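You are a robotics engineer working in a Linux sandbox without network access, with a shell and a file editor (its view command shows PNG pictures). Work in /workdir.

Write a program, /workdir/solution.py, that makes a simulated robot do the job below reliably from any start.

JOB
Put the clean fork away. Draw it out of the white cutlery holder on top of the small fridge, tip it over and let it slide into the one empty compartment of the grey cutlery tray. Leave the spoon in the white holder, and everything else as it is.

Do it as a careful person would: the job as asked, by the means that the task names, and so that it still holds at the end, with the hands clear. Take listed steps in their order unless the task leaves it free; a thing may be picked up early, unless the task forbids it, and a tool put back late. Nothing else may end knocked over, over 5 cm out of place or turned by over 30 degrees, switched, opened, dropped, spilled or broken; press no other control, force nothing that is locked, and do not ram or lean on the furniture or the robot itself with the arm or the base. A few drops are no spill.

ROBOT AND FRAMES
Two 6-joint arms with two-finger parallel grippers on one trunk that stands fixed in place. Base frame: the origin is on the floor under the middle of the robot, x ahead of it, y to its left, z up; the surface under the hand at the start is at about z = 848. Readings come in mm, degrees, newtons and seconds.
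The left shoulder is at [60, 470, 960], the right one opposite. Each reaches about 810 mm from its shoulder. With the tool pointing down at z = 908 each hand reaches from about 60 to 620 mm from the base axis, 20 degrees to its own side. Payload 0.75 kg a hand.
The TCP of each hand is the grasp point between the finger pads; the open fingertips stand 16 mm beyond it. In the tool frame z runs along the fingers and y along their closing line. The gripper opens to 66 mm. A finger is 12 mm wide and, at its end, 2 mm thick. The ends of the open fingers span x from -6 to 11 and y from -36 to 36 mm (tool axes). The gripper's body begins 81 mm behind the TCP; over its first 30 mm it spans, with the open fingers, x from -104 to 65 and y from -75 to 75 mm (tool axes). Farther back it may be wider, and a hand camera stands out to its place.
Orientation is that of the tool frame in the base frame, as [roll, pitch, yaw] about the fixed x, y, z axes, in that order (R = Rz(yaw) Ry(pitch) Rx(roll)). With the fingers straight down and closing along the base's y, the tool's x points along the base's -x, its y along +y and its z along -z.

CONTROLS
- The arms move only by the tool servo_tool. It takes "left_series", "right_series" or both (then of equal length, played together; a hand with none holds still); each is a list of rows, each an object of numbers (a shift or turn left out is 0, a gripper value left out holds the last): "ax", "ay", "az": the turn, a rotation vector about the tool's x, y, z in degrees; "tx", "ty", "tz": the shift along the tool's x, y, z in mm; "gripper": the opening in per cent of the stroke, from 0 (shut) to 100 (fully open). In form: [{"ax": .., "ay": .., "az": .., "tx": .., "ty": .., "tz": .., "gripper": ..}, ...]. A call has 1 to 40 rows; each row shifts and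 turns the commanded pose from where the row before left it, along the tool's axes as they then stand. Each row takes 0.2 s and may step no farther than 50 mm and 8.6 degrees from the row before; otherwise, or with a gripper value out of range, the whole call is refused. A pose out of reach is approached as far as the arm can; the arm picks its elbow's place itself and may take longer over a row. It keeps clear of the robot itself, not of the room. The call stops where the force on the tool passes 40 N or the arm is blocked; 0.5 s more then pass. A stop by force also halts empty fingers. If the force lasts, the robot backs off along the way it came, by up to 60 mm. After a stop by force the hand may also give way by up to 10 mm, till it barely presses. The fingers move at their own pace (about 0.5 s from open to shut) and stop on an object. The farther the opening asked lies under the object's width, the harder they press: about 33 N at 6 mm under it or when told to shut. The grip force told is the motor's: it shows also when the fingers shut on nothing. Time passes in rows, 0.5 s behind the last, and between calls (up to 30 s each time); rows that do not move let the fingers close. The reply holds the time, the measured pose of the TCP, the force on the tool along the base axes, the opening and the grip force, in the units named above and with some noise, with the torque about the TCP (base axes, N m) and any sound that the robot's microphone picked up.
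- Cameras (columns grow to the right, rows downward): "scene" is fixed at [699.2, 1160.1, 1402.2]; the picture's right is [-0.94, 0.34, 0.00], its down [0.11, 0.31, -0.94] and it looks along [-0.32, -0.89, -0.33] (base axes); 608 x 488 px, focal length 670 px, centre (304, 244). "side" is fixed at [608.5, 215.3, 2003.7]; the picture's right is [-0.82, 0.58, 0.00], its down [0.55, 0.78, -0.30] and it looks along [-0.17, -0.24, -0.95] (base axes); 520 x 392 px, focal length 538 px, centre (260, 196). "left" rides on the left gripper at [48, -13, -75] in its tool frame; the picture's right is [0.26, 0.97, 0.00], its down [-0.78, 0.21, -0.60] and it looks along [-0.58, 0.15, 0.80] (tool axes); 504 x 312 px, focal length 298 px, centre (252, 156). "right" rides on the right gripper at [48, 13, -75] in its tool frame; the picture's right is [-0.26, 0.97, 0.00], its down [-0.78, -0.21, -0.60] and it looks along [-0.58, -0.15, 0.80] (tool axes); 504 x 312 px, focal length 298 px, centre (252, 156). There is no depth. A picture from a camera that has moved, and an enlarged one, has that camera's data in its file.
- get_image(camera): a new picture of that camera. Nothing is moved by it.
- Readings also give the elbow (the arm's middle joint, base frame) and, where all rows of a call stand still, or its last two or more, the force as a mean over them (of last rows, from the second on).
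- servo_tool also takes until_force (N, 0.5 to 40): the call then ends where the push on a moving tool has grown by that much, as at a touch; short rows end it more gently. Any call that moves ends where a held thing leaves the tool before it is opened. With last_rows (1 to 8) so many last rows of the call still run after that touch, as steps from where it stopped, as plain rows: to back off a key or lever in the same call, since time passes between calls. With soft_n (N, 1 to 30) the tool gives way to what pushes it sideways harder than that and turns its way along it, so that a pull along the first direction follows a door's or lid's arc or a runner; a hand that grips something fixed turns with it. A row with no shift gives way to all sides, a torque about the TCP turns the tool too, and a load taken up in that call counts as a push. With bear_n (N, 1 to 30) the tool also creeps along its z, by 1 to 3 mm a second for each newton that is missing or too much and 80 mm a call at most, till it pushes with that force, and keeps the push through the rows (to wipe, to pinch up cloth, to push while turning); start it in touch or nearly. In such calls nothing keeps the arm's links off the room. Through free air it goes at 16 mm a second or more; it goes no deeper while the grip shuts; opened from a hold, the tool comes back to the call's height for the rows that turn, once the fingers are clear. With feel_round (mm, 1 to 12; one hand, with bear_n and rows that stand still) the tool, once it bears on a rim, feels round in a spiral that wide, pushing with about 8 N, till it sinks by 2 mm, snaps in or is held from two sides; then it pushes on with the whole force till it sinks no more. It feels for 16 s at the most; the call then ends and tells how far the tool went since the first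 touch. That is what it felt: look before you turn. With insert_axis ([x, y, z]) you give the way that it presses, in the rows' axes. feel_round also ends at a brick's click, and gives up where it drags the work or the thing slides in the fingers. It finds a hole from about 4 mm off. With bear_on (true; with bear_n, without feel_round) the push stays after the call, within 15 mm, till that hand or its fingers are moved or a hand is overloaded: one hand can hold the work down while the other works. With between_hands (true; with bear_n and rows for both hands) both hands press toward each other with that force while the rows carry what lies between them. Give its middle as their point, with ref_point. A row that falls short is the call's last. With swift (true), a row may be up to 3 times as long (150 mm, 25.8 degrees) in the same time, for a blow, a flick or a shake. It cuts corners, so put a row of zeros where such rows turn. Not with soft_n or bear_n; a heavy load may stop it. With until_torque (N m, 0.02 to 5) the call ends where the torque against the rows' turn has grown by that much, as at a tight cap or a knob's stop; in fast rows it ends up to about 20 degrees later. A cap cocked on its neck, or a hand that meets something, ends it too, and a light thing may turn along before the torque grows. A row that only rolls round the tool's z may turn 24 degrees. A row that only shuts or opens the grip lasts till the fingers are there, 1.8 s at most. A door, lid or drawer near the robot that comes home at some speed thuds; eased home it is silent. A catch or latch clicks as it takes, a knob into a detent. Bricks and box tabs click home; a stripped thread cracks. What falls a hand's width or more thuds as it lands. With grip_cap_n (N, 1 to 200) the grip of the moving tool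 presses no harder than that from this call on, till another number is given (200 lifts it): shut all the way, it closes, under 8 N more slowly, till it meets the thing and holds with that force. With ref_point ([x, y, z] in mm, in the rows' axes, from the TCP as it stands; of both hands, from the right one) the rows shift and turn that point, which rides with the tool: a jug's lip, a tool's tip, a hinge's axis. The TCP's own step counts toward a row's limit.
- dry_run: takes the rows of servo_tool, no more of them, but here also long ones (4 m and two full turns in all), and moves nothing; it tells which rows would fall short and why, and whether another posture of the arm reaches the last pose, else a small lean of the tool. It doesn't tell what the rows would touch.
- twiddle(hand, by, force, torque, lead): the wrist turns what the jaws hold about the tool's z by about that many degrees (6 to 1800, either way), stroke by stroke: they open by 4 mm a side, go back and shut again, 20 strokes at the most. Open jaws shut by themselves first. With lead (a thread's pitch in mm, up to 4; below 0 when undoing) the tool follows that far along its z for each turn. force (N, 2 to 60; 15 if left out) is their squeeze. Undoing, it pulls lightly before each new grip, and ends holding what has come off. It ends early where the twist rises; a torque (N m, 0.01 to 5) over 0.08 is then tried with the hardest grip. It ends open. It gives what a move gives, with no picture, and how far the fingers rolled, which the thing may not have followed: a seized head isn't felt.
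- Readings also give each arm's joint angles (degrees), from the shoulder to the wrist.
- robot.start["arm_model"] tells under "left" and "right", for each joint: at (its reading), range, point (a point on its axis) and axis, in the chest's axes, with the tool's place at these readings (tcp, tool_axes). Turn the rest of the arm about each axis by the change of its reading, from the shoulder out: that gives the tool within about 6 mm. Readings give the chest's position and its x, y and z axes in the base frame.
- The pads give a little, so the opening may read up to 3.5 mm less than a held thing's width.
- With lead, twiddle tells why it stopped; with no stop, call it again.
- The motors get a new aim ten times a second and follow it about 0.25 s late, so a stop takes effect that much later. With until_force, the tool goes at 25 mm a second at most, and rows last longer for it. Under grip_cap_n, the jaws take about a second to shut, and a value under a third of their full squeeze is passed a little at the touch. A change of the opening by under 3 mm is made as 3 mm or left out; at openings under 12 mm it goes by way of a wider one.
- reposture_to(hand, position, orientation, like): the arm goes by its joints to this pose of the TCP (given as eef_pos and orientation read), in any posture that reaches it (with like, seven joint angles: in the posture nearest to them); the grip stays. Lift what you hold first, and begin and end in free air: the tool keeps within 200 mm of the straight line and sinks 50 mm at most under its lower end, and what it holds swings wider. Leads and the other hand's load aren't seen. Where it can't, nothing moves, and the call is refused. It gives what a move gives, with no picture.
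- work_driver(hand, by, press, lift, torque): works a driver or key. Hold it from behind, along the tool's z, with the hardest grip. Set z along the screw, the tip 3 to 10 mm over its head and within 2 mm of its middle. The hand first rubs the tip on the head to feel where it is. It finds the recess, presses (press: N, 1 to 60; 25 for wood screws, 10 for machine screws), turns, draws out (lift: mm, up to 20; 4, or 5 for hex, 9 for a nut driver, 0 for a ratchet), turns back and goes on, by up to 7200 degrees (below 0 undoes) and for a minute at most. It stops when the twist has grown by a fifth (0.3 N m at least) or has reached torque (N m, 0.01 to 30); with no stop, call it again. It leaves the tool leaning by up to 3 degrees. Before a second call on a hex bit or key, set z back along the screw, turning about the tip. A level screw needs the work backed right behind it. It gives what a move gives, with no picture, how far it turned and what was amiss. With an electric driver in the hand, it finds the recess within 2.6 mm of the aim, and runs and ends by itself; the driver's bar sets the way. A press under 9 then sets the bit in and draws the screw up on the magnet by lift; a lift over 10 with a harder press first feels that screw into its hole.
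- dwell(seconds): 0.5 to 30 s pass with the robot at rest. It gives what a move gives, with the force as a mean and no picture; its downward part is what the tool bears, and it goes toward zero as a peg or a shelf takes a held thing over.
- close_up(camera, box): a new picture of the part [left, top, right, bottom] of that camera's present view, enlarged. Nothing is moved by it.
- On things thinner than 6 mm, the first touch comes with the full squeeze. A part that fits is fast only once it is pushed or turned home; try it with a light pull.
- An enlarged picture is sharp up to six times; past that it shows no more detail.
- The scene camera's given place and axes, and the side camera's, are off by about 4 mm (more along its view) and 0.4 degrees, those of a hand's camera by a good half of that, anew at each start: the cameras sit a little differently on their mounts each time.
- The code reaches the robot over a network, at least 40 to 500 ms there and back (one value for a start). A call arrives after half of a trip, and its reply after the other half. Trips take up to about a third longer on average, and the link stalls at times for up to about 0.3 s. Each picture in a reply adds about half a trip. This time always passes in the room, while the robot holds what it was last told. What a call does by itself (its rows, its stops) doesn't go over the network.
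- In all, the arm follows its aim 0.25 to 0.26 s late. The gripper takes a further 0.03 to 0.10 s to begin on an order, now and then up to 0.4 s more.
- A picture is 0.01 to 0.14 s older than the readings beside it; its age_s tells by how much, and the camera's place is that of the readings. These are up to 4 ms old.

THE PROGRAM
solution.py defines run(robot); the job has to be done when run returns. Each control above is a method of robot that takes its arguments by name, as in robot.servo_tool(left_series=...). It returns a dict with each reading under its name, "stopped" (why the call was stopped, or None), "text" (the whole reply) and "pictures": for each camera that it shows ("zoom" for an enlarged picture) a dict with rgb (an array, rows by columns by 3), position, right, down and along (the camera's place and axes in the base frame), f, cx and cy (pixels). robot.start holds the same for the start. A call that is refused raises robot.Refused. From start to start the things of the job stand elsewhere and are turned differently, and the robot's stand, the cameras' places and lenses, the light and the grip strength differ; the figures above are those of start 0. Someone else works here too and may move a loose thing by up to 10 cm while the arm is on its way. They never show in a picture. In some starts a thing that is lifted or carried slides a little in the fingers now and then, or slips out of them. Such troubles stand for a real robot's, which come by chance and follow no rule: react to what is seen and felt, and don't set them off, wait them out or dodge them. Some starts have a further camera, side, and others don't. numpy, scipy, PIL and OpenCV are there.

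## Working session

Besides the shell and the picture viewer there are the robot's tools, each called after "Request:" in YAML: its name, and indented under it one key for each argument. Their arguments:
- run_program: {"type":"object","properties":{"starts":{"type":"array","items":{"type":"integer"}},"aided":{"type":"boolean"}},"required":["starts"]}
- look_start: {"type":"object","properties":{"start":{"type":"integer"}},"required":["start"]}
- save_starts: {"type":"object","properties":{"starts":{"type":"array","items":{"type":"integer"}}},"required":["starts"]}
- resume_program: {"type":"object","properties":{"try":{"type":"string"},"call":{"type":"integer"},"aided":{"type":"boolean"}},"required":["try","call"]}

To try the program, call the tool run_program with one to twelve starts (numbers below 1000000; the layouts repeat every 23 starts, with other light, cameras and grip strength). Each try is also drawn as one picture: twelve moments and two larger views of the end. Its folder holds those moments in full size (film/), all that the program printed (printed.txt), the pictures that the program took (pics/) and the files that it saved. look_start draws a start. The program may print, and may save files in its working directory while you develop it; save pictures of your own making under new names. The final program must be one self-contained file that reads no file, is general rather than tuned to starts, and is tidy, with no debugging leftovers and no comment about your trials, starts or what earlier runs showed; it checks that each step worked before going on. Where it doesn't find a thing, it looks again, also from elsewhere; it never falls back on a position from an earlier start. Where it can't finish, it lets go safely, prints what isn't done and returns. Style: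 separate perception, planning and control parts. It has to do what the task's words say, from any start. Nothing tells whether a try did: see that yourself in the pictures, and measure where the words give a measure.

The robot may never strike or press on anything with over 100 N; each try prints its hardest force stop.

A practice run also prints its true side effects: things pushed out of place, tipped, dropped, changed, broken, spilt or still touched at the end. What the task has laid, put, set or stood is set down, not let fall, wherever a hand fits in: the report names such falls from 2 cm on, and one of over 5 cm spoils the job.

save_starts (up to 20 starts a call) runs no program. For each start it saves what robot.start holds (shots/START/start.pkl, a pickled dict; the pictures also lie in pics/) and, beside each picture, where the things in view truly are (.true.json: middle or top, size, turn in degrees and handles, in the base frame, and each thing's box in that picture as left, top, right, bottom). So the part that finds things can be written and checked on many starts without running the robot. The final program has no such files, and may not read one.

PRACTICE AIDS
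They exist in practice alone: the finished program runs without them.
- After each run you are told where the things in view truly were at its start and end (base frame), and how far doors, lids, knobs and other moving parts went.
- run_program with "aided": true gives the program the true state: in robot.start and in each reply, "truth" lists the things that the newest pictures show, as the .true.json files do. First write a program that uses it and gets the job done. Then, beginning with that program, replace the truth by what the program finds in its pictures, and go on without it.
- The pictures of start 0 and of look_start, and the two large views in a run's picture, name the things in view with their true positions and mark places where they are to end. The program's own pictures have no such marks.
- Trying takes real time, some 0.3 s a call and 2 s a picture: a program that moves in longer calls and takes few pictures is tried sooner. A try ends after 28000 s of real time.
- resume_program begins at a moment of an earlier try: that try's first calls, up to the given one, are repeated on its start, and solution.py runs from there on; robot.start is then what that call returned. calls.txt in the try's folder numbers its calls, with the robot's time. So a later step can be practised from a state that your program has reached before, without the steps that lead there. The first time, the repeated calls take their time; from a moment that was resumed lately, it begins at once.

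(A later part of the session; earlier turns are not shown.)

```bash
cd /workdir; ls; cat build.sh; wc -l src/*.py; cat src/geom.py src/see.py
```

```text
aik.py
build.sh
crop.py
ds.py
fake.py
fits.py
kin.py
lib.py
mont.py
old
pics
runs
shapes_dev.py
shots
showlog.py
solution.py
src
start0
summ.py
t1.py
t10.py
t11.py
t12.py
t13.py
t14.py
t15.py
t16.py
t17.py
t18.py
t19.py
t2.py
t20.py
t21.py
t22.py
t23.py
t24.py
t3.py
t30.py
t31.py
t32.py
t33.py
t34.py
t35.py
t4.py
t5.py
t6.py
t7.py
t8.py
t9.py
v
cd /workdir; cat src/geom.py src/see.py src/shapes.py src/find.py src/plan.py src/ctrl.py src/job.py src/dev.py > solution.py
   59 src/a1.py
  116 src/ctrl.py
   69 src/dev.py
   36 src/e1.py
   30 src/e2.py
   59 src/e3.py
   18 src/e4.py
   75 src/find.py
  112 src/geom.py
  203 src/job.py
   73 src/plan.py
  215 src/see.py
   87 src/shapes.py
   60 src/x_base.py
 1212 total
from copy import copy
from itertools import product

import cv2
import numpy as np
from scipy.ndimage import median_filter
from scipy.spatial.transform import Rotation

EX, EY, UP = np.eye(3)
inverse = np.linalg.inv


def unit(v):
    v = np.asarray(v, float)
    return v / np.linalg.norm(v, axis=-1, keepdims=True)


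def turn(degrees):
    """Rotation matrices for rotation vectors given in degrees."""
    return Rotation.from_rotvec(np.radians(degrees)).as_matrix()


def turn_between(a, b):
    """Rotation vector (degrees, in a's own axes) that takes pose a to pose b."""
    return np.degrees(Rotation.from_matrix(a[:3, :3].T @ b[:3, :3]).as_rotvec())


def pose(rotation, position):
    rotation, position = np.asarray(rotation, float), np.asarray(position, float)
    out = np.zeros(np.broadcast_shapes(rotation.shape[:-2], position.shape[:-1]) + (4, 4))
    out[..., :3, :3], out[..., :3, 3], out[..., 3, 3] = rotation, position, 1
    return out


def axes(z, y):
    """Rotation with the given z axis and a y axis as near to the given one as it can be."""
    z = unit(z)
    y = unit(np.asarray(y, float) - z * np.dot(y, z))
    return np.column_stack([np.cross(y, z), y, z])


def place(frame, points):
    return np.asarray(points, float) @ frame[:3, :3].T + frame[:3, 3]


def shifted(frame, by):
    """The pose moved along the base axes."""
    return pose(frame[:3, :3], frame[:3, 3] + by)


def stepped(frame, by):
    """The pose moved along its own axes."""
    return pose(frame[:3, :3], place(frame, by))


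def swivelled(frame, degrees, pivot):
    """The pose turned about a point, by a rotation vector in base axes."""
    return pose(turn(degrees), pivot) @ shifted(frame, -np.asarray(pivot, float))


def distance(a, b):
    return np.linalg.norm(a[:3, 3] - b[:3, 3])


def angle(a, b):
    return np.linalg.norm(turn_between(a, b))


class Arm:
    """Kinematics of one arm, from the robot's own description of it."""

    def __init__(self, start, side):
        model = start["arm_model"][side]
        chest = pose(np.transpose(start["chest axes"]), start["chest position"])
        self.used = [i for i, (low, high) in enumerate(model["range"]) if high > low]
        self.rest = np.array(model["at"])[self.used]
        self.limits = np.array(model["range"])[self.used]
        self.points = place(chest, model["point"])[self.used]
        self.spins = unit(np.array(model["axis"])[self.used] @ chest[:3, :3].T)
        x, y, z = model["tool_axes"]
        self.tool = chest @ pose(axes(z, y), model["tcp"])

    def forward(self, joints):
        """Tool pose and Jacobian (turns weighted by a lever of 200 mm)."""
        frame, spins, points = np.eye(4), [], []
        for spin, point, rotation in zip(self.spins, self.points,
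                                         turn(self.spins * (joints - self.rest)[:, None])):
            spins.append(frame[:3, :3] @ spin)
            points.append(place(frame, point))
            frame = frame @ pose(rotation, point - rotation @ point)
        frame = frame @ self.tool
        return frame, np.vstack([np.cross(spins, frame[:3, 3] - points).T, 200 * np.transpose(spins)])

    def joints_for(self, goal, joints):
        """Joint angles for a tool pose, next to the given ones; None where it is out of reach."""
        for _ in range(60):
            frame, jacobian = self.forward(joints)
            miss = np.r_[goal[:3, 3] - frame[:3, 3],
                         200 * frame[:3, :3] @ np.radians(turn_between(frame, goal))]
            if np.linalg.norm(miss) < 0.1:
                return joints
            step = np.degrees(jacobian.T @ np.linalg.solve(jacobian @ jacobian.T + 25 * np.eye(6), miss))
            joints = np.clip(joints + step * min(1, 15 / np.abs(step).max()), *self.limits.T)
        return None

    def strain(self, goal):
        """0 for an easy pose; grows towards a stretched elbow, a straight wrist or a joint's end."""
        joints = self.joints_for(goal, self.rest)
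        if joints is None:
            return np.inf
        room = np.minimum(joints - self.limits[:, 0], self.limits[:, 1] - joints).min()
        return max(0, 52 - joints[2]) + max(0, 30 - joints[4]) + max(0, 12 - room)
BINS = 12               # edge directions told apart
WORTH = 60              # a whole outline counts as this many independent measurements


def camera_pose(picture):
    return pose(axes(picture["along"], picture["down"]), picture["position"])


class View:
    """A picture with its camera, and how much each pixel looks like an edge in each direction."""

    def __init__(self, picture, blockers=()):
        self.camera = camera_pose(picture)
        self.f, self.centre = picture["f"], np.array([picture["cx"], picture["cy"]]) - 0.5
        self.rgb = np.asarray(picture["rgb"], np.float32)
        self.grey = cv2.cvtColor(self.rgb, cv2.COLOR_RGB2GRAY)
        self.free = np.ones_like(self.grey)
        for corners in blockers:
            self.free[self.cover(corners)] = 0
        self.edges = self._edges()
        self._evidence = {}

    def project(self, points):
        local = (points - self.camera[:3, 3]) @ self.camera[:3, :3]
        return self.centre + self.f * local[..., :2] / np.maximum(local[..., 2:], 1)

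    def relative_to(self, frame):
        """The same view, with its camera given in a thing's own frame."""
        view = copy(self)
        view.camera = inverse(frame) @ self.camera
        return view

    def within(self, mask):
        """The same view, blind outside a mask."""
        view = copy(self)
        view.free, view.edges, view._evidence = self.free * mask, [edges * mask for edges in self.edges], {}
        return view

    def cover(self, corners):
        """Mask of the pixels inside the outline of some points."""
        outline = cv2.convexHull(self.project(corners).astype(np.int32))
        return cv2.fillConvexPoly(np.zeros(self.grey.shape, np.uint8), outline, 1) > 0

    def shows(self, points):
        """Share of the points that lie in the picture and clear of the fingers."""
        return cv2.remap(self.free, self.project(points)[None].astype(np.float32), None, cv2.INTER_NEAREST).mean()

    def _edges(self):
        smooth = cv2.GaussianBlur(np.sqrt(self.grey + 20), (0, 0), 0.8)
        gx, gy = cv2.Sobel(smooth, -1, 1, 0), cv2.Sobel(smooth, -1, 0, 1)
        size = np.hypot(gx, gy) + 1e-6
        v, u = np.indices(size.shape, np.float32)
        ahead, behind = (cv2.remap(size, u + s * gx / size, v + s * gy / size, cv2.INTER_LINEAR)
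                         for s in (1, -1))
        grain = max(np.median(size[(self.free > 0) & (self.grey < 250)]), 0.1)
        strength = np.clip((size / grain - 2) / 3, 0, 1) * (size >= ahead) * (size > behind) * self.free
        strength *= size / np.maximum(np.abs(gx), np.abs(gy)).clip(1e-6)
        direction = np.arctan2(gy, gx)
        return [strength * np.exp(8 * (np.cos(2 * (direction - np.pi * k / BINS)) - 1)) for k in range(BINS)]

    def evidence(self, blur):
        """Per direction: nearness to an edge (0 to 1), and what chance alone gives there."""
        if blur not in self._evidence:
            layers = []
            for edges in self.edges:
                near = np.tanh(1.2 * 2.5 * blur * cv2.GaussianBlur(edges, (0, 0), blur))
                reach = 2 * int(2 * blur + 10) + 1
                layers.append(np.dstack([near, cv2.blur(near, (reach, reach)), self.free]))
            self._evidence[blur] = np.vstack(layers).astype(np.float32)
        return self._evidence[blur]

    def sample(self, blur, pixels, normals):
        height, width = self.grey.shape
        u, v = pixels[..., 0], pixels[..., 1]
        layer = np.round(np.arctan2(normals[..., 1], normals[..., 0]) * BINS / np.pi) % BINS
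        v = np.where((v > 0) & (v < height - 1), v + height * layer, -9)
        return cv2.remap(self.evidence(blur), u.astype(np.float32), v.astype(np.float32), cv2.INTER_LINEAR)


class Shape:
    """Edges of a thing as points, each with its direction and the two faces that meet there.

    A sharp edge shows when either face is turned to the eye, a rounded one when just one is.
    """

    def __init__(self, parts):
        self.parts = parts
        self.points, self.tangents, self.face_a, self.face_b, self.rounded, self.weights = (
            np.concatenate(column).astype(np.float32) for column in zip(*parts))

    def where(self, keep):
        return Shape([[column[keep(part[0])] for column in part] for part in self.parts])

    def shown(self, eyes):
        """Weight of each point as seen from each eye (given in the shape's own frame)."""
        a, b = (eyes @ faces.T > np.sum(faces * self.points, 1) for faces in (self.face_a, self.face_b))
        return np.where(self.rounded > 0, a ^ b, a | b) * self.weights


def edge(corners, face_a, face_b=None, spacing=6, rounded=False, weight=1.0):
    """Points along a polyline, as a part of a Shape. Faces are given once or per corner."""
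    corners = np.asarray(corners, float)
    run = np.r_[0, np.cumsum(np.linalg.norm(np.diff(corners, axis=0), axis=1))]
    count = max(1, round(run[-1] / spacing))
    at = (np.arange(count) + 0.5) * run[-1] / count

    def along(values, offset=0.0):
        values = np.broadcast_to(values, corners.shape)
        return np.column_stack([np.interp(at + offset, run, column) for column in values.T])

    return (along(corners), unit(along(corners, 0.5) - along(corners, -0.5)), along(face_a),
            along(face_a if face_b is None else face_b), np.full(count, rounded), np.full(count, weight))


def ring(half_x, half_y, radius, z):
    """Corners and outward normals of a rounded rectangle."""
    corners, normals = [], []
    for quarter, (sx, sy) in enumerate(((1, 1), (-1, 1), (-1, -1), (1, -1))):
        for arc in np.radians(90 * quarter + np.linspace(0, 90, 4)):
            normals.append([np.cos(arc), np.sin(arc), 0])
            corners.append([sx * (half_x - radius), sy * (half_y - radius), z] + radius * np.array(normals[-1]))
    return np.array(corners + corners[:1]), np.array(normals + normals[:1])


class Belief:
    """A pose with its uncertainty: turns about its origin (degrees) and shifts (mm), in base axes."""

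    def __init__(self, frame, spread, seen_from=None, match=0.0, gain=0.0):
        spread = np.asarray(spread, float)
        self.frame, self.seen_from = frame, seen_from
        self.match, self.gain = match, gain     # edge evidence of the part in view, and of the whole
        self.spread = np.diag(spread ** 2) if spread.ndim == 1 else spread

    def widened(self, degrees, mm, pivot=None):
        """With a further unknown turn about the pivot, and an unknown shift."""
        lever = np.eye(6)
        if pivot is not None:
            lever[3:, :3] = np.cross(np.radians(np.eye(3)), self.frame[:3, 3] - pivot).T
        extra = np.diag(np.r_[np.broadcast_to(degrees, 3), np.broadcast_to(mm, 3)] ** 2.0)
        return Belief(self.frame, self.spread + lever @ extra @ lever.T, self.seen_from)

    def poses(self, offsets):
        return pose(turn(offsets[:, :3]) @ self.frame[:3, :3], self.frame[:3, 3] + offsets[:, 3:])


class Fitter:
    """Finds the pose near a belief at which a shape's edges lie best on those of some views."""

    def __init__(self, views, shape, belief):
        self.views, self.shape, self.belief = views, shape, belief
        self.stiffness = inverse(belief.spread)

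    def _outline(self, view, offsets, every=1):
        relative = (inverse(view.camera) @ self.belief.poses(offsets)).astype(np.float32)
        weights = self.shape.shown(inverse(relative)[:, :3, 3])
        weights /= weights.sum(1, keepdims=True) + 1e-6
        used = np.flatnonzero(weights.any(0))[::every]
        into_camera = relative[:, :3, :3].transpose(0, 2, 1)
        levers = self.shape.points[used] @ into_camera
        points = levers + relative[:, None, :3, 3]
        planes = np.cross(points, self.shape.tangents[used] @ into_camera)
        planes /= np.linalg.norm(planes[..., :2], axis=-1, keepdims=True) + 1e-6
        scale = view.f / np.maximum(points[..., 2:], 20)
        pixels = view.centre.astype(np.float32) + scale * points[..., :2]
        return pixels, planes, scale, levers, every * weights[:, used] * (points[..., 2] > 20)

    def _rate(self, offsets, blur, every=1):
        gain = shown = 0
        for view in self.views:
            pixels, planes, _, _, weights = self._outline(view, offsets, every)
            near, chance, free = np.moveaxis(view.sample(blur, pixels, planes), -1, 0)
            gain = gain + np.sum(weights * free * (near - chance), 1)
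            shown = shown + np.sum(weights * free, 1)
        rate = WORTH * gain - 0.5 * np.sum(offsets @ self.stiffness * offsets, 1)
        return rate, gain / np.maximum(shown, 0.2), gain / len(self.views)

    def _improve(self, offsets, blur):
        sureness, pull = 0, -offsets @ self.stiffness
        for view in self.views:
            pixels, planes, scale, levers, weights = self._outline(view, offsets)
            behind, near, ahead = (view.sample(blur, pixels + side * blur * planes[..., :2], planes)[..., 0]
                                   for side in (-0.5, 0, 0.5))
            to_base = view.camera[:3, :3].T
            slopes = scale * np.concatenate([np.radians(np.cross(levers, planes)) @ to_base, planes @ to_base], -1)
            weighted = (WORTH * weights[..., None] * slopes).transpose(0, 2, 1)
            sureness = sureness + weighted @ (slopes * near[..., None]) / blur ** 2
            pull = pull + (weighted @ (ahead - behind)[..., None])[..., 0] / blur
        return offsets + 1.3 * np.linalg.solve(sureness + self.stiffness, pull[..., None])[..., 0], sureness

    def solve(self, samples, blurs):
        random = np.random.default_rng(0)
        offsets = 1.2 * random.multivariate_normal(np.zeros(6), self.belief.spread, samples)
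        rates = np.concatenate([self._rate(batch, blurs[0], 2)[0]
                                for batch in np.array_split(offsets, samples // 1000 + 1)])
        keep = 40 + samples // 50
        for blur in blurs:
            offsets = offsets[np.argsort(-rates)[:keep]]
            for _ in range(4):
                offsets, sureness = self._improve(offsets, blur)
            rates = self._rate(offsets, blur)[0]
            keep = max(30, keep // 2)
        for _ in range(3):
            best = np.argmax(rates)
            shake = inverse(sureness[best] / 100 + self.stiffness)
            offsets = np.vstack([offsets[best], random.multivariate_normal(offsets[best], shake, 50)])
            for _ in range(6):
                offsets, sureness = self._improve(offsets, blurs[-1])
            rates, matches, gains = self._rate(offsets, blurs[-1])
        best = np.argmax(rates)
        return Belief(self.belief.poses(offsets)[best], inverse(sureness[best] / 6 + self.stiffness),
                      self.views[-1].camera, matches[best], gains[best])


def fit(views, shape, belief, samples=3000, blurs=(9, 5, 2.5, 1.2)):
    return Fitter(views, shape, belief).solve(samples, blurs)
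```

```bash
cd /workdir; cat src/shapes.py src/find.py src/plan.py
```

```text
# Own frames. Holder and tray: origin under the middle, z up, y along the longer side.
# Fork: origin in the middle, x towards the tines, z out of the hollow side.
HOLDER_HALF, HOLDER_RIM = np.array([32, 47.5]), 134
TRAY_HALF, TRAY_RIM, TRAY_FLOOR = np.array([178.8, 198.3]), 40, 4
CROSS_WALL, LONG_WALLS = -104.5, (-95.2, 0, 95.2)
COMPARTMENTS, COMPARTMENT_HALF = [np.array([32, y, TRAY_FLOOR]) for y in (-142, -48, 48, 142)], np.array([136, 46])
FORK_HALF, TINE_ROOT = 86, 41
FORK_BEND = ((-86, -60, -35, -10, 5, 22, 38, 48, 60, 72, 86),
             (-4.3, -2.7, -1, 4.7, 5.6, 1.8, -4.8, -5, -3.5, -1.2, 3))
FORK_HALF_WIDTH = ((-86, -84, -80, -70, -55, -30, -10, 7, 22, 26, 32, 36, 41),
                   (2.5, 5, 7.2, 8, 7.6, 6.2, 4.6, 2.9, 3.7, 5.2, 10, 12, 12.5))


def holder_shape():
    rim, out = ring(*HOLDER_HALF, 7.5, HOLDER_RIM)
    foot = rim * [1, 1, 0]
    parts = [edge(rim, UP, out, 5), edge(rim - 1.7 * out, UP, spacing=5),
             edge(foot + 12.5 * UP, out, spacing=10, weight=0.8), edge(foot + 7 * UP, out, spacing=10, weight=0.8),
             edge([[-29, 0, 130], [29, 0, 130]], UP, spacing=5, weight=2)]
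    for top, normal in zip(rim[:-1], out):
        fan = [turn([0, 0, side]) @ normal for side in (-15, 15)]
        fan = [face if face[:2] @ np.sign(top[:2]) > 0.99 else normal for face in fan]
        parts.append(edge([top, top - 122 * UP], *fan, spacing=15, rounded=True, weight=1.2))
    for x in (-32, 32):
        for y in (-24, 24):
            for z in range(29, 118, 22):
                parts.append(edge([[x, y - 10, z], [x, y + 10, z]], np.sign(x) * EX - 0.1 * UP, spacing=7))
    return Shape(parts)


def tray_shape():
    lip, out = ring(*TRAY_HALF, 16.5, TRAY_RIM - 2)
    parts = [edge(lip, UP, out, 16), edge(lip - 5.5 * out + 2 * UP, UP, spacing=16, weight=0.7),
             edge(lip * [1, 1, 0] - 8 * out, out - 0.2 * UP, spacing=24, weight=0.6)]
    walls = [([[CROSS_WALL, -188, 0], [CROSS_WALL, 188, 0]], EX)]
    walls += [([[CROSS_WALL, y, 0], [168, y, 0]], EY) for y in LONG_WALLS]
    for line, normal in walls:
        parts.append(edge(line + 35 * UP, UP, spacing=12, weight=1.5))
        parts += [edge(line + side + 3 * UP, side, spacing=24, weight=0.5) for side in (normal, -normal)]
    return Shape(parts)


def fork_point(x):
    return np.array([x, 0, np.interp(x, *FORK_BEND)])


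def fork_pose(middle, along, face):
    across = np.cross(face, along)
    return pose(axes(np.cross(along, across), across), middle)


def fork_piece(x):
    """Pose of a short piece of the fork: x along the metal, z off its face."""
    return fork_pose(fork_point(x), fork_point(x + 6) - fork_point(x - 6), UP)


def fork_shape():
    def blade(stations, middles, half_widths, spacing, weight):
        x = np.union1d(stations, [s for s in FORK_BEND[0] if stations[0] < s < stations[-1]])
        y, width, z = np.interp(x, stations, middles), np.interp(x, stations, half_widths), np.interp(x, *FORK_BEND)
        face = unit(UP - np.gradient(z, x)[:, None] * EX)
        return [edge(np.column_stack([x, y + side * width, z]) + flip * face,
                     unit(side * EY - np.gradient(width, x)[:, None] * EX), flip * face, spacing, True, weight)
                for side in (-1, 1) for flip in (-1, 1)]

    stations, widths = FORK_HALF_WIDTH
    end, root = fork_point(-FORK_HALF), fork_point(TINE_ROOT)
    parts = blade(stations, np.zeros(len(stations)), widths, 3, 1)
    parts.append(edge([end - 2.5 * EY, end + 2.5 * EY], UP, -UP, 1.7, weight=2.5))
    for y in (-7, 0, 7):
        parts.append(edge([root + (y - 1) * EY, root + (y + 1) * EY], UP, -UP))
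    for y in (-10.5, -3.5, 3.5, 10.5):
        parts += blade((TINE_ROOT, FORK_HALF), (y, 0.93 * y), (1.9, 0.65), 4.5, 0.7)
    return Shape(parts)


HOLDER, TRAY, FORK = holder_shape(), tray_shape(), fork_shape()
TINES = FORK.where(lambda points: points[:, 0] > 36)
STEM = FORK.where(lambda points: points[:, 0] < 52)


def finger_hulls(tool, opening):
    """Corner points of convex pieces that cover the fingers."""
    levels = (20, -3, 10, 0, 3), (-23, -16, 18, 3, 18), (-43, -20, 26, 4, 28), (-64, -10, 24, 0, 29)
    return [place(tool, [[x, side * (opening / 2 + y), z] for z, x0, x1, y0, y1 in piece
                         for x in (x0, x1) for y in (y0, y1)])
            for side in (-1, 1) for piece in zip(levels, levels[1:])]
def best(beliefs):
    return max(beliefs, key=lambda belief: belief.gain)


def as_seen_from(view, belief):
    """The arm's readings err the more, the farther the camera is from where it last saw the thing."""
    moved = 1 if belief.seen_from is None else min(
        1, distance(view.camera, belief.seen_from) / 400 + angle(view.camera, belief.seen_from) / 60)
    return belief.widened(0.8 + 2.6 * moved, 2 + 7 * moved, place(view.camera, [0, 0, -60]))


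def track(view, shape, belief):
    return fit([view], shape, as_seen_from(view, belief), 5000)


def track_loose(view, shape, belief):
    """Like track, for a thing that may have been moved along the top meanwhile."""
    here = track(view, shape, belief)
    elsewhere = fit([view], shape, as_seen_from(view, belief).widened((0, 0, 10), (55, 55, 0)), 12000)
    return elsewhere if elsewhere.gain > 1.1 * here.gain + 0.015 else here


def search(view, shape, spot):
    """A thing that stands on the top, somewhere round a spot."""
    beliefs = [Belief(pose(np.eye(3), spot), [1, 1, yaw, reach, reach, 2]) for yaw, reach in ((6, 70), (20, 110))]
    return best(fit([view], shape, as_seen_from(view, belief), 16000) for belief in beliefs)


def standing_forks(cells, foot_x, head_y):
    """How a fork may stand in the holder's frame: its head on the front or back rim, either face in front."""
    for cell, lean, flip in product(cells, (1, -1), (1, -1)):
        foot, head = np.array([-foot_x * lean, 20 * cell, 18]), np.array([29 * lean, head_y * cell, HOLDER_RIM])
        rotation = axes(head - foot, flip * EX) @ axes(fork_point(44) - fork_point(-FORK_HALF), UP).T
        yield Belief(pose(rotation, head - rotation @ fork_point(44)), np.full(6, 0.5)), head


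def find_tines(views, cells):
    """Mostly the fork's foot has slid to the opposite wall; else it may be anywhere in the cell."""
    def look(foot_x, head_y, degrees, mm):
        return best(fit(views, TINES, belief.widened(degrees, mm, head), blurs=(9, 5, 2.5, 1.5))
                    for belief, head in standing_forks(cells, foot_x, head_y))

    settled = look(25, 26, (5, 1.2, 10), (1.5, 6, 2.5))
    if settled.gain > 0.2:
        return settled
    other = best(look(12, head_y, (6, 5, 15), (3, 5, 3)) for head_y in (12, 28))
    return other if other.gain > settled.gain + 0.03 else settled


def find_in_hand(view, tool, held):
    """The fork in the tool's frame, from the end of the handle that stands out of the shut fingers."""
    return fit([view.relative_to(tool)], STEM, Belief(held, np.ones(6)).widened((4, 8, 4), (6, 2, 4), np.zeros(3)))


def find_lying(view, surface, reach, yaws):
    """A fork that lies on a surface, with its middle round the origin and its tines one of the given ways."""
    frames = (surface @ pose(turn(yaw * UP) @ turn(roll * EX), 7 * UP) for yaw in yaws for roll in (0, 130, 180, 230))
    return best(fit([view], FORK, Belief(frame, [3, 3, 12, reach, reach, 3])) for frame in frames)


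def bare_floor(view, floor):
    """Mask of the pixels that show the floor of a compartment, given the pose of its middle."""
    bottom, mouth = (view.cover(place(floor, ring(*COMPARTMENT_HALF - 2, 5, z)[0])) for z in (0, 32))
    return cv2.erode(view.free * bottom * mouth, np.ones((7, 7)))


def clutter(view, floor):
    """How much stands out from the plain floor of a compartment, and the share of it that is in view."""
    x, y = np.meshgrid(*(np.arange(-half, half, 1.5) for half in COMPARTMENT_HALF - (22, 12)), indexing="ij")
    points = place(floor, np.dstack([x, y, 0 * x]))
    pixels = view.project(points).astype(np.float32)
    bare = cv2.remap(bare_floor(view, floor), pixels, None, cv2.INTER_NEAREST)
    colour = cv2.remap(np.log(cv2.GaussianBlur(view.rgb, (0, 0), 1) + 20), pixels, None, cv2.INTER_LINEAR)
    marks = np.abs(colour - median_filter(colour, (31, 1, 1), mode="nearest")).max(2)
    return np.percentile(marks * bare, 98.5), view.shows(points.reshape(-1, 3))
STROKE = 66
TOP = 850                       # height of the fridge's top
TINE_GRIP, HANDLE_GRIP = 66, -45  # where along the fork the hands take it
HANDLE_SLANT = 26               # degrees by which the tines point away from the right hand
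SIDE_ON = axes((0.36, -0.92, -0.15), -EX)
MEETING = pose(axes((0.15, -1, -0.05), -EX), (480, 0, 1195))
PARKING = {"left": pose(axes(-UP, EY), (320, 400, 1140)), "right": pose(axes(-UP, EY), (280, -300, 1140))}


def facing_down(pitch, yaw):
    """Fingers down, raised forward by pitch and turned to the left by yaw."""
    return turn(yaw * UP) @ turn(-pitch * EY) @ axes(-UP, EY)


def viewpoint(hand, target, rotation, reach, row=-0.19):
    """Tool pose from which the hand's camera sees the target between the open fingers."""
    return pose(rotation, np.asarray(target, float) - rotation @ place(hand.camera, reach * unit([0, row, 1])))


def easiest(hand, poses):
    """The first of the poses, unless a later one strains the arm clearly less."""
    return poses[np.argmin([hand.arm.strain(option) + rank for rank, option in enumerate(poses)])]


def tine_grasp(hand, holder, standing):
    """The left hand comes from its own side to shut on the faces of the tines.

    It stands the fork a little more upright, so that neither end presses on the holder,
    and its fingertips stop short of the spoon's cell.
    """
    piece = holder @ standing @ fork_piece(TINE_GRIP)
    closing, lean = -piece[:3, 2] * np.sign(piece[0, 2]), np.sign(standing[0, 0])
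    rise = np.tan(np.arcsin(closing[2]) - np.radians(4) * lean)
    short = np.clip(22 - abs(place(standing, fork_point(TINE_GRIP))[1]), 0, 14)
    return easiest(hand, [stepped(pose(axes((ahead, -0.95, -0.3), (-1, 0, rise)), piece[:3, 3] - 4.5 * lean * EX),
                                  [0, 0, -short]) for ahead in np.arange(0.08, 0.55, 0.08)])


def pinched(tool, fork, station):
    """Pose of the fork in the tool's frame once the pads have shut on its faces."""
    piece = inverse(tool) @ fork @ fork_piece(station)
    face = EY * np.sign(piece[1, 2])
    along = piece[:3, 0] * [1, 0, 1]
    return fork_pose(piece[:3, 3] * [1, 0, 1], along, face) @ inverse(fork_piece(station))


def drawing_path(hand, grasp, held, cell):
    """The handle's end rises up the middle of the cell, while the hand turns to an easy pose."""
    end = place(held, fork_point(-FORK_HALF))
    options = [axes((ahead, -0.93, -0.18), (-1, 0, rise)) for rise in (-0.17, -0.45) for ahead in (0.25, 0.4)]
    clear = easiest(hand, [pose(rotation, cell + (-8, 0, HOLDER_RIM + 80) - rotation @ end) for rotation in options])
    rotation = grasp[:3, :3] @ turn(0.25 * turn_between(grasp, clear))
    return pose(rotation, 0.4 * place(grasp, end) + 0.6 * (cell + 125 * UP) - rotation @ end), clear


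def handle_grasp(fork):
    """The right hand comes from the side opposite the left one, to shut on the faces of the handle."""
    piece = fork @ fork_piece(HANDLE_GRIP)
    closing = -piece[:3, 2] * np.sign(piece[0, 2])
    square = axes(np.cross(closing, piece[:3, 0]), closing)
    return stepped(pose(square @ turn(-HANDLE_SLANT * EY), piece[:3, 3]), [-1, 0, -4])


def laying_pose(hand, held, tray, middle):
    """The fork lies along the compartment, tines down on its floor, with the fingertips just over that."""
    along = tray[:3, :3] @ turn(5 * EY) @ EX
    options = []
    for roll, short in product((12, 18, 24), (0, 12, 24)):
        rotation = axes(along, turn(roll * along) @ tray[:3, 1]) @ axes(held[:3, 0], EY).T
        tool = pose(rotation, place(tray, middle + (-short, 0.5 * roll, 0)) - rotation @ held[:3, 3])
        tips = place(inverse(tray) @ tool, [[x, y, 18] for x in (-6, 11) for y in (-3, 3)])
        options.append(shifted(tool, (TRAY_FLOOR + 2 - tips[:, 2].min()) * tray[:3, 2]))
    return easiest(hand, options)
```

```bash
cd /workdir; cat src/ctrl.py src/job.py src/dev.py
```

```text
class Setback(Exception):
    """A step did not work out."""


class Hand:
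    """Moves one gripper and keeps track of the pose last commanded to it."""

    def __init__(self, robot, side, readings):
        self.robot, self.side, self.readings = robot, side, readings
        self.arm = Arm(robot.start, side)
        self.aim = self.pose
        self.held = None            # pose of the fork in the tool's frame, while this hand has it
        picture = robot.start["pictures"][side]
        self.camera = inverse(self.pose) @ camera_pose(picture)

    def read(self, name):
        return self.readings[f"{self.side}_{name}"]

    @property
    def pose(self):
        return pose(Rotation.from_euler("xyz", self.read("orientation"), degrees=True).as_matrix(),
                    self.read("eef_pos"))

    @property
    def joints(self):
        return np.array(self.read("joint angles"))[self.arm.used]

    def play(self, path, opening=None, **options):
        """Send the aim through a list of poses."""
        rows = []
        for before, after in zip([self.aim] + path, path):
            values = np.r_[before[:3, :3].T @ (after[:3, 3] - before[:3, 3]), turn_between(before, after)]
            rows.append(dict(zip(("tx", "ty", "tz", "ax", "ay", "az"), values.tolist())))
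            if opening is not None:
                rows[-1]["gripper"] = 100 * min(1, opening / STROKE)
        for first in range(0, len(rows), 40):
            reply = self.robot.servo_tool(**{f"{self.side}_series": rows[first:first + 40]}, **options)
            self.readings.update(reply)
            self.aim = path[min(first + 40, len(path)) - 1]
            if "left the tool" in (reply["stopped"] or ""):
                self.held = None
            if reply["stopped"] or any("out of reach" in key for key in reply) \
                    or distance(self.aim, self.pose) > 45 or angle(self.aim, self.pose) > 8:
                self.aim = self.pose
                raise Setback(reply["stopped"] or f"the {self.side} arm fell short")

    def glide(self, *goals, step=20, **options):
        """Straight lines through the given poses."""
        path, joints = [self.aim], self.joints
        for goal in goals:
            joints = self.arm.joints_for(goal, joints)
            if joints is None:
                raise Setback(f"out of the {self.side} arm's reach")
            start = path[-1]
            count = int(max(distance(start, goal) / step, angle(start, goal) / 5)) + 1
            for share in np.arange(1, count + 1) / count:
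                path.append(pose(start[:3, :3] @ turn(share * turn_between(start, goal)),
                                 start[:3, 3] + share * (goal[:3, 3] - start[:3, 3])))
        self.play(path[1:], **options)

    def swing(self, goal, step=35, **options):
        """A long move through free air, with all joints turning evenly."""
        first, last = self.arm.joints_for(self.aim, self.joints), self.arm.joints_for(goal, self.arm.rest)
        if first is None or last is None:
            raise Setback(f"out of the {self.side} arm's reach")
        for count in range(1, 200):
            path = [self.arm.forward(joints)[0] for joints in np.linspace(first, last, count + 1)]
            if all(distance(a, b) < step and angle(a, b) < step / 5 for a, b in zip(path, path[1:])):
                break
        self.play(path[1:], **options)

    def leading(self, goal):
        """The aim for a goal, if it keeps its present lead over the soft arm."""
        here = self.pose
        return pose(goal[:3, :3] @ here[:3, :3].T @ self.aim[:3, :3], goal[:3, 3] + self.aim[:3, 3] - here[:3, 3])

    def nudge(self, goal, **options):
        self.glide(self.leading(goal), **options)

    def settle(self, goal, tolerance, tries=4):
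        """Work off what friction and sag leave between the tool and its goal."""
        for _ in range(tries):
            if distance(self.pose, goal) < tolerance:
                break
            self.nudge(goal)

    def reach(self, goal, tolerance, step=14):
        self.nudge(goal, step=step)
        self.settle(goal, tolerance)

    def grip(self, opening):
        self.play([self.aim] * 2, opening)

    def let_go(self):
        self.held = None
        self.grip(max(20, self.read("opening")))

    def retire(self):
        """Back the empty fingers out the way they came, and wait aside."""
        self.let_go()
        if self.pose[0, 3] > 380:
            self.glide(shifted(stepped(self.pose, [0, 0, -90]), 20 * UP))
        self.swing(PARKING[self.side], opening=STROKE)

    def look(self):
        picture = self.robot.get_image(camera=self.side)["pictures"][self.side]
        return View(picture, finger_hulls(self.pose, self.read("opening")))

    def look_closely(self, view, points):
        """An enlarged picture of the part of the present view that holds the points."""
        pixels, size = view.project(points), view.grey.shape[::-1]
        low = np.clip(pixels.min(0), 0, np.subtract(size, 40))
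        high = np.clip(pixels.max(0), low + 40, size)
        box = np.r_[low, high].astype(int).tolist()
        picture = self.robot.close_up(camera=self.side, box=box)["pictures"]["zoom"]
        return View(picture, finger_hulls(self.pose, self.read("opening")))
class Job:
    """The steps of the job, and what is known of the things."""

    def __init__(self, robot):
        readings = dict(robot.start)
        self.left, self.right = (Hand(robot, side, readings) for side in ("left", "right"))
        self.holder = self.tray = self.goal = None
        self.cells = (1, -1)        # the holder's cells in which the fork may stand

    def find_tray(self):
        hand = self.right
        for y in (-200, -80, -320):
            spot = (580, y, TOP)
            hand.swing(viewpoint(hand, spot, facing_down(15, 15), 500), opening=STROKE)
            tray = search(hand.look(), TRAY, spot)
            if tray.match < 0.3:
                continue
            for offset in (-45, -110, 30):
                hand.glide(viewpoint(hand, place(tray.frame, [32, offset, 20]), facing_down(8, 15), 520, 0.15))
                view = hand.look()
                tray = track_loose(view, TRAY, tray)
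                marks, shown = np.transpose([clutter(view, stepped(tray.frame, middle)) for middle in COMPARTMENTS])
                NOTE('clutter', marks.round(2), shown.round(2))
                if tray.match > 0.35 and shown[np.argmin(marks)] > 0.9 and marks.min() < 0.13:
                    self.tray, self.goal = tray, COMPARTMENTS[np.argmin(marks)]
                    return
        raise Setback("no empty compartment was found")

    def find_holder(self):
        """Returns an enlarged view of its rim from the front, in the holder's frame."""
        hand = self.left
        for x, y in ((580, 80), (560, 200), (560, -30)):
            hand.swing(viewpoint(hand, (x, y, TOP + 80), facing_down(25, -35), 420), opening=STROKE)
            holder = search(hand.look(), HOLDER, (x, y, TOP))
            if holder.gain < 0.15:
                continue
            rim = place(holder.frame, [0, 0, HOLDER_RIM])
            hand.glide(easiest(hand, [viewpoint(hand, rim, facing_down(pitch, -35), 270) for pitch in (30, 38, 46)]))
            view = hand.look()
            holder = track_loose(view, HOLDER, holder)
            if holder.gain > 0.26:
                self.holder = holder
                top = place(holder.frame, list(product((-50, 50), (-60, 60), (HOLDER_RIM - 20, HOLDER_RIM + 55))))
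                view = hand.look_closely(view, top)
                return view.relative_to(fit([view], HOLDER, holder, 500, (5, 2.5, 1.5)).frame)
        raise Setback("the holder was not found")

    def watch_holder(self, allowed=15, needed=0.15):
        """A look on the way to the fork; returns the view in the holder's frame."""
        view, before = self.left.look(), self.holder
        self.holder = track_loose(view, HOLDER, before)
        if self.holder.gain < needed or distance(self.holder.frame, before.frame) > allowed:
            raise Setback("the holder is no longer where it was")
        return view.relative_to(self.holder.frame)

    def draw_out(self):
        hand = self.left
        front = self.find_holder()
        standing = find_tines([front], self.cells)
        if standing.match < 0.13:
            raise Setback("the fork does not show in the holder")

        def grasp(back=0):
            return stepped(tine_grasp(hand, self.holder.frame, standing.frame), [0, 0, -back])

        hand.swing(viewpoint(hand, place(self.holder.frame, [-10, 25, HOLDER_RIM]), SIDE_ON, 250))
        self.watch_holder(130, 0.28)
        for _ in range(3):
            hand.reach(grasp(50), 4)
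            standing = find_tines([front, self.watch_holder(30, 0.22)], self.cells)
            if distance(hand.pose, grasp(50)) < 14 and angle(hand.pose, grasp(50)) < 7:
                break
        NOTE('standing', standing.match, standing.frame[:3,3].round(), standing.frame[:3,0].round(2), standing.frame[:3,2].round(2))
        if standing.match < 0.16:
            raise Setback("the fork does not show in the holder")
        self.cells = (np.sign(standing.frame[1, 3]),)
        for _ in range(3):
            hand.reach(grasp(), 2)
            self.watch_holder()
            if distance(hand.pose, grasp()) < 3:
                break
        fork, tool = self.holder.frame @ standing.frame, hand.pose
        hand.grip(0)
        NOTE('opening', hand.read("opening"), hand.read("grip_force"))
        if not 1.2 < hand.read("opening") < 5:
            raise Setback("the fingers did not shut on the tines")
        hand.held = pinched(tool, fork, TINE_GRIP)
        NOTE('held', hand.held[:3, 3].round(), hand.held[:3, 0].round(2))
        loosened, clear = drawing_path(hand, tool, hand.held, place(self.holder.frame, [0, 25 * self.cells[0], 0]))
        hand.glide(hand.leading(loosened), clear, step=12)

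    def check_tines_held(self):
        if self.left.read("opening") < 1.2:
            self.left.held = None
            raise Setback("the fork has left the fingers")

    def hand_over(self):
        giver, taker = self.left, self.right
        self.check_tines_held()
        giver.glide(MEETING)
        giver.settle(MEETING, 5, 2)
        self.check_tines_held()
        fork = Belief(giver.pose @ giver.held, np.ones(6)).widened((14, 4, 4), 10, giver.pose[:3, 3])
        middle = place(fork.frame, fork_point(-15))
        taker.swing(viewpoint(taker, middle, turn(-25 * UP) @ turn(-15 * EX) @ axes(EY, -EX), 210, -0.05),
                    opening=STROKE)
        view = taker.look()
        fork = fit([view], STEM, as_seen_from(view, fork), 16000)
        if fork.match < 0.25:
            raise Setback("the fork does not show in the left hand")
        for offset, tolerance in (((20, 35, -70), 6), ((0, 15, -35), 3), *[((0, 0, 0), 2)] * 3):
            taker.reach(stepped(handle_grasp(fork.frame), offset), tolerance)
            self.check_tines_held()
            fork = track(taker.look(), STEM, fork)
            if fork.match < 0.15:
                raise Setback("the handle went out of sight")
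            if distance(taker.pose, handle_grasp(fork.frame)) < 3:
                break
        held = pinched(taker.pose, fork.frame, HANDLE_GRIP)
        taker.grip(0)
        found = find_in_hand(taker.look(), taker.pose, held)
        NOTE('taken', found.match, place(found.frame, fork_point(HANDLE_GRIP)).round(), taker.read("opening"))
        if found.match < 0.15 or np.linalg.norm(place(found.frame, fork_point(HANDLE_GRIP)) - 4 * UP) > 10:
            raise Setback("the fingers did not shut on the handle")
        giver.held, taker.held = None, held
        giver.grip(45)
        giver.nudge(stepped(giver.pose, [0, 0, -70]))
        giver.glide(shifted(giver.aim, [-60, 150, 20]), step=35, opening=STROKE)

    def watch_handle(self):
        """Follows the fork if it slides in the fingers; returns the view."""
        hand = self.right
        view = hand.look()
        found = find_in_hand(view, hand.pose, hand.held)
        NOTE('inhand', found.match, found.frame[:3, 3].round(), found.frame[:3, 0].round(2), hand.read("opening"))
        if found.match > 0.2:
            hand.held = pinched(np.eye(4), found.frame, HANDLE_GRIP)
        return view

    def lay_down(self):
        hand = self.right

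        def laying(back=0, above=0):
            tray = self.tray.frame
            return shifted(laying_pose(hand, hand.held, tray, self.goal), above * UP - back * tray[:3, 0])

        self.watch_handle()
        hand.glide(shifted(hand.aim, -50 * EY))
        hand.swing(laying(150, 195), step=25)
        self.tray = track_loose(self.watch_handle(), TRAY, self.tray)
        if self.tray.match < 0.3:
            raise Setback("the tray is no longer in sight")
        hand.glide(laying(90, 105))
        self.tray = track_loose(self.watch_handle(), TRAY, self.tray)
        hand.reach(laying(25, 55), 3)
        self.watch_handle()
        hand.reach(laying(), 2.5, step=8)
        hand.look()
        hand.let_go()
        hand.glide(shifted(stepped(hand.aim, [0, 0, -60]), 70 * UP))

    def fork_is_put_away(self):
        hand = self.right
        hand.glide(viewpoint(hand, place(self.tray.frame, self.goal), facing_down(15, 15), 330, -0.1), opening=STROKE)
        view = hand.look()
        self.tray = track_loose(view, TRAY, self.tray)
        floor = stepped(self.tray.frame, self.goal)
        view = hand.look_closely(view, place(floor, ring(*COMPARTMENT_HALF, 5, 0)[0]))
        fork = find_lying(view.within(bare_floor(view, floor)), floor, 20, [0])
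        ends = place(inverse(floor) @ fork.frame, [-FORK_HALF * EX, FORK_HALF * EX])
        NOTE('lying', fork.match, fork.gain, ends.round().tolist())
        return fork.gain > 0.1 and np.all(np.abs(ends[:, :2]) < COMPARTMENT_HALF + 3)

    def advance(self):
        """Carries on from wherever the fork now is."""
        if self.tray is None:
            self.find_tray()
        if self.right.held is None:
            if self.left.held is None:
                self.draw_out()
            self.hand_over()
        self.lay_down()
        if not self.fork_is_put_away():
            raise Setback("the fork does not show in the compartment")

    def clear_hands(self):
        for hand in (self.right, self.left):
            if hand.held is None:
                hand.retire()


def run(robot):
    job = Job(robot)
    for attempt in range(ATTEMPTS):
        try:
            if attempt:
                job.clear_hands()
            job.advance()
            return
        except Setback as setback:
            print("Setback:", setback)
            AFTER(job)
    print("Not done")
import pickle, time, sys, traceback
LOG=[]; TXT=[]; ROBOT=[]
def _tag():
    f=sys._getframe(2); names=[]
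    while f:
        if isinstance(f.f_locals.get('self'),Job) and f.f_code.co_name in Job.__dict__: return f.f_code.co_name+':%d'%f.f_lineno
        f=f.f_back
    return ''
def NOTE(*a):
    TXT.append('   # '+' '.join('%.2f'%x if isinstance(x,(float,np.floating)) else str(x) for x in a))
def AFTER(job):
    r=ROBOT[0]; r.dwell(seconds=1.5)
    for c in('scene','side','left','right'):
        try: r.get_image(camera=c)
        except r.Refused: pass
RESUME=('012_start40','015_start66')
SLIP=(('hand_over','lay_down')[int(time.time()*1000)%2],4,(0.1,0.95))
def slip(s,name,tag,k):
    # emulated slip: opens the grip in the middle of a carrying move
    if not SLIP or name!='servo_tool' or 'slipped' in s.__dict__: return None
    h='left' if 'left_series' in k else 'right'; rows=k[h+'_series']
    if not tag.startswith(SLIP[0]) or len(rows)<SLIP[1] or s.last[h+'_opening']>6: return None
    rnd=np.random.default_rng(int(abs(s.start['left_eef_pos'][0]*1000+s.start['right_eef_pos'][1]*10)))
    i=int(len(rows)*rnd.uniform(*SLIP[2])); s.slipped=1
    rows=rows[:i+2]+[{},{},dict(gripper=0),{}]; rows[i]=dict(rows[i],gripper=14)
    r=s.r.servo_tool(**{h+'_series':rows}); r['stopped']='emulated in row %d: the held thing left the tool'%i
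    return r
class Logged:
    def __init__(s,robot):
        s.r=robot; s.start={k:v for k,v in robot.start.items() if k!='truth'}; s.Refused=robot.Refused; LOG.append(('start',robot.start)); s.last=robot.start; s.n=0
    def __getattr__(s,name):
        def f(**k):
            tag=_tag(); r=slip(s,name,tag,k) or getattr(s.r,name)(**k); s.n+=1; r['n']=s.n
            if 'left_eef_pos' in r:
                s.last=r; h='left' if 'left_series' in k else 'right'
                TXT.append(f"{s.n} T{r['time']:.0f} {tag} {h} {np.round(r[h+'_eef_pos']).astype(int)} op {r[h+'_opening']} F {np.round(r[h+'_wrist_force']).astype(int)}")
                odd=[l for l in r['text'].split('\n') if any(w in l for w in('sound','heard','stop','Stop','short','reach'))]
                if r.get('stopped') or odd: TXT.append(f"  !! {r.get('stopped')} {odd}"); print(f'{s.n} {tag} !!',r.get('stopped'),str(odd)[:160])
            else:
                r['readings']={k:v for k,v in s.last.items() if k not in('pictures','truth','text','arm_model')}
                TXT.append(f"{s.n} {tag} {name} "+str([(t['name'][-6:],[int(v) for v in t['centre']],int(t['yaw']),t['tilt']) for t in r.get('truth') or [] if t['name'] in('fork','cutlery holder','cutlery tray') and 'centre' in t]))
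            LOG.append((tag,r)); return {k:v for k,v in r.items() if k!='truth'}
        return f
_solve=Fitter.solve
def _logged_solve(s,*a,**k):
    b=_solve(s,*a,**k); name=[n for n,v in globals().items() if v is s.shape]; name=name[0] if name else '?'
    LOG.append(('fit',dict(shape=name,prior=s.belief.frame,spread=s.belief.spread,frame=b.frame,post=b.spread,match=b.match,gain=b.gain,cameras=[v.camera for v in s.views])))
    TXT.append('      fit %s m %.2f g %.2f d %s r %s'%(name,b.match,b.gain,np.round(b.frame[:3,3]-s.belief.frame[:3,3]).astype(int),np.round(np.degrees(Rotation.from_matrix(b.frame[:3,:3]@s.belief.frame[:3,:3].T).as_rotvec())).astype(int)))
    return b
Fitter.solve=_logged_solve
_run=run
def run(robot):
    ROBOT.append(Logged(robot))
    if robot.start['time']>1:
        now=dict(ROBOT[0].start); import glob
        for d in sorted(glob.glob('/workdir/runs/0*/log.pkl'))[::-1]:
            if any(k in d for k in RESUME):
                L=pickle.load(open(d,'rb'))
                if any(t not in('fit','start') and r.get('left_eef_pos') and abs(r['time']-now['time'])<.3 and np.allclose(r['left_eef_pos'],now['left_eef_pos'],atol=1.5) for t,r in L): break
        print('resumed from',d); ROBOT[0].start=L[0][1]; init=Job.__init__
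        def again(self,r):
            init(self,r); self.left.readings.update(now)
            for h in(self.left,self.right): h.aim=h.pose
            self.cells=(1,); self.clear_hands()
        Job.__init__=again
    try: _run(ROBOT[0])
    finally:
        pickle.dump(LOG,open('log.pkl','wb')); open('trace.txt','w').write('\n'.join(TXT)+'\n')
ATTEMPTS=1
```

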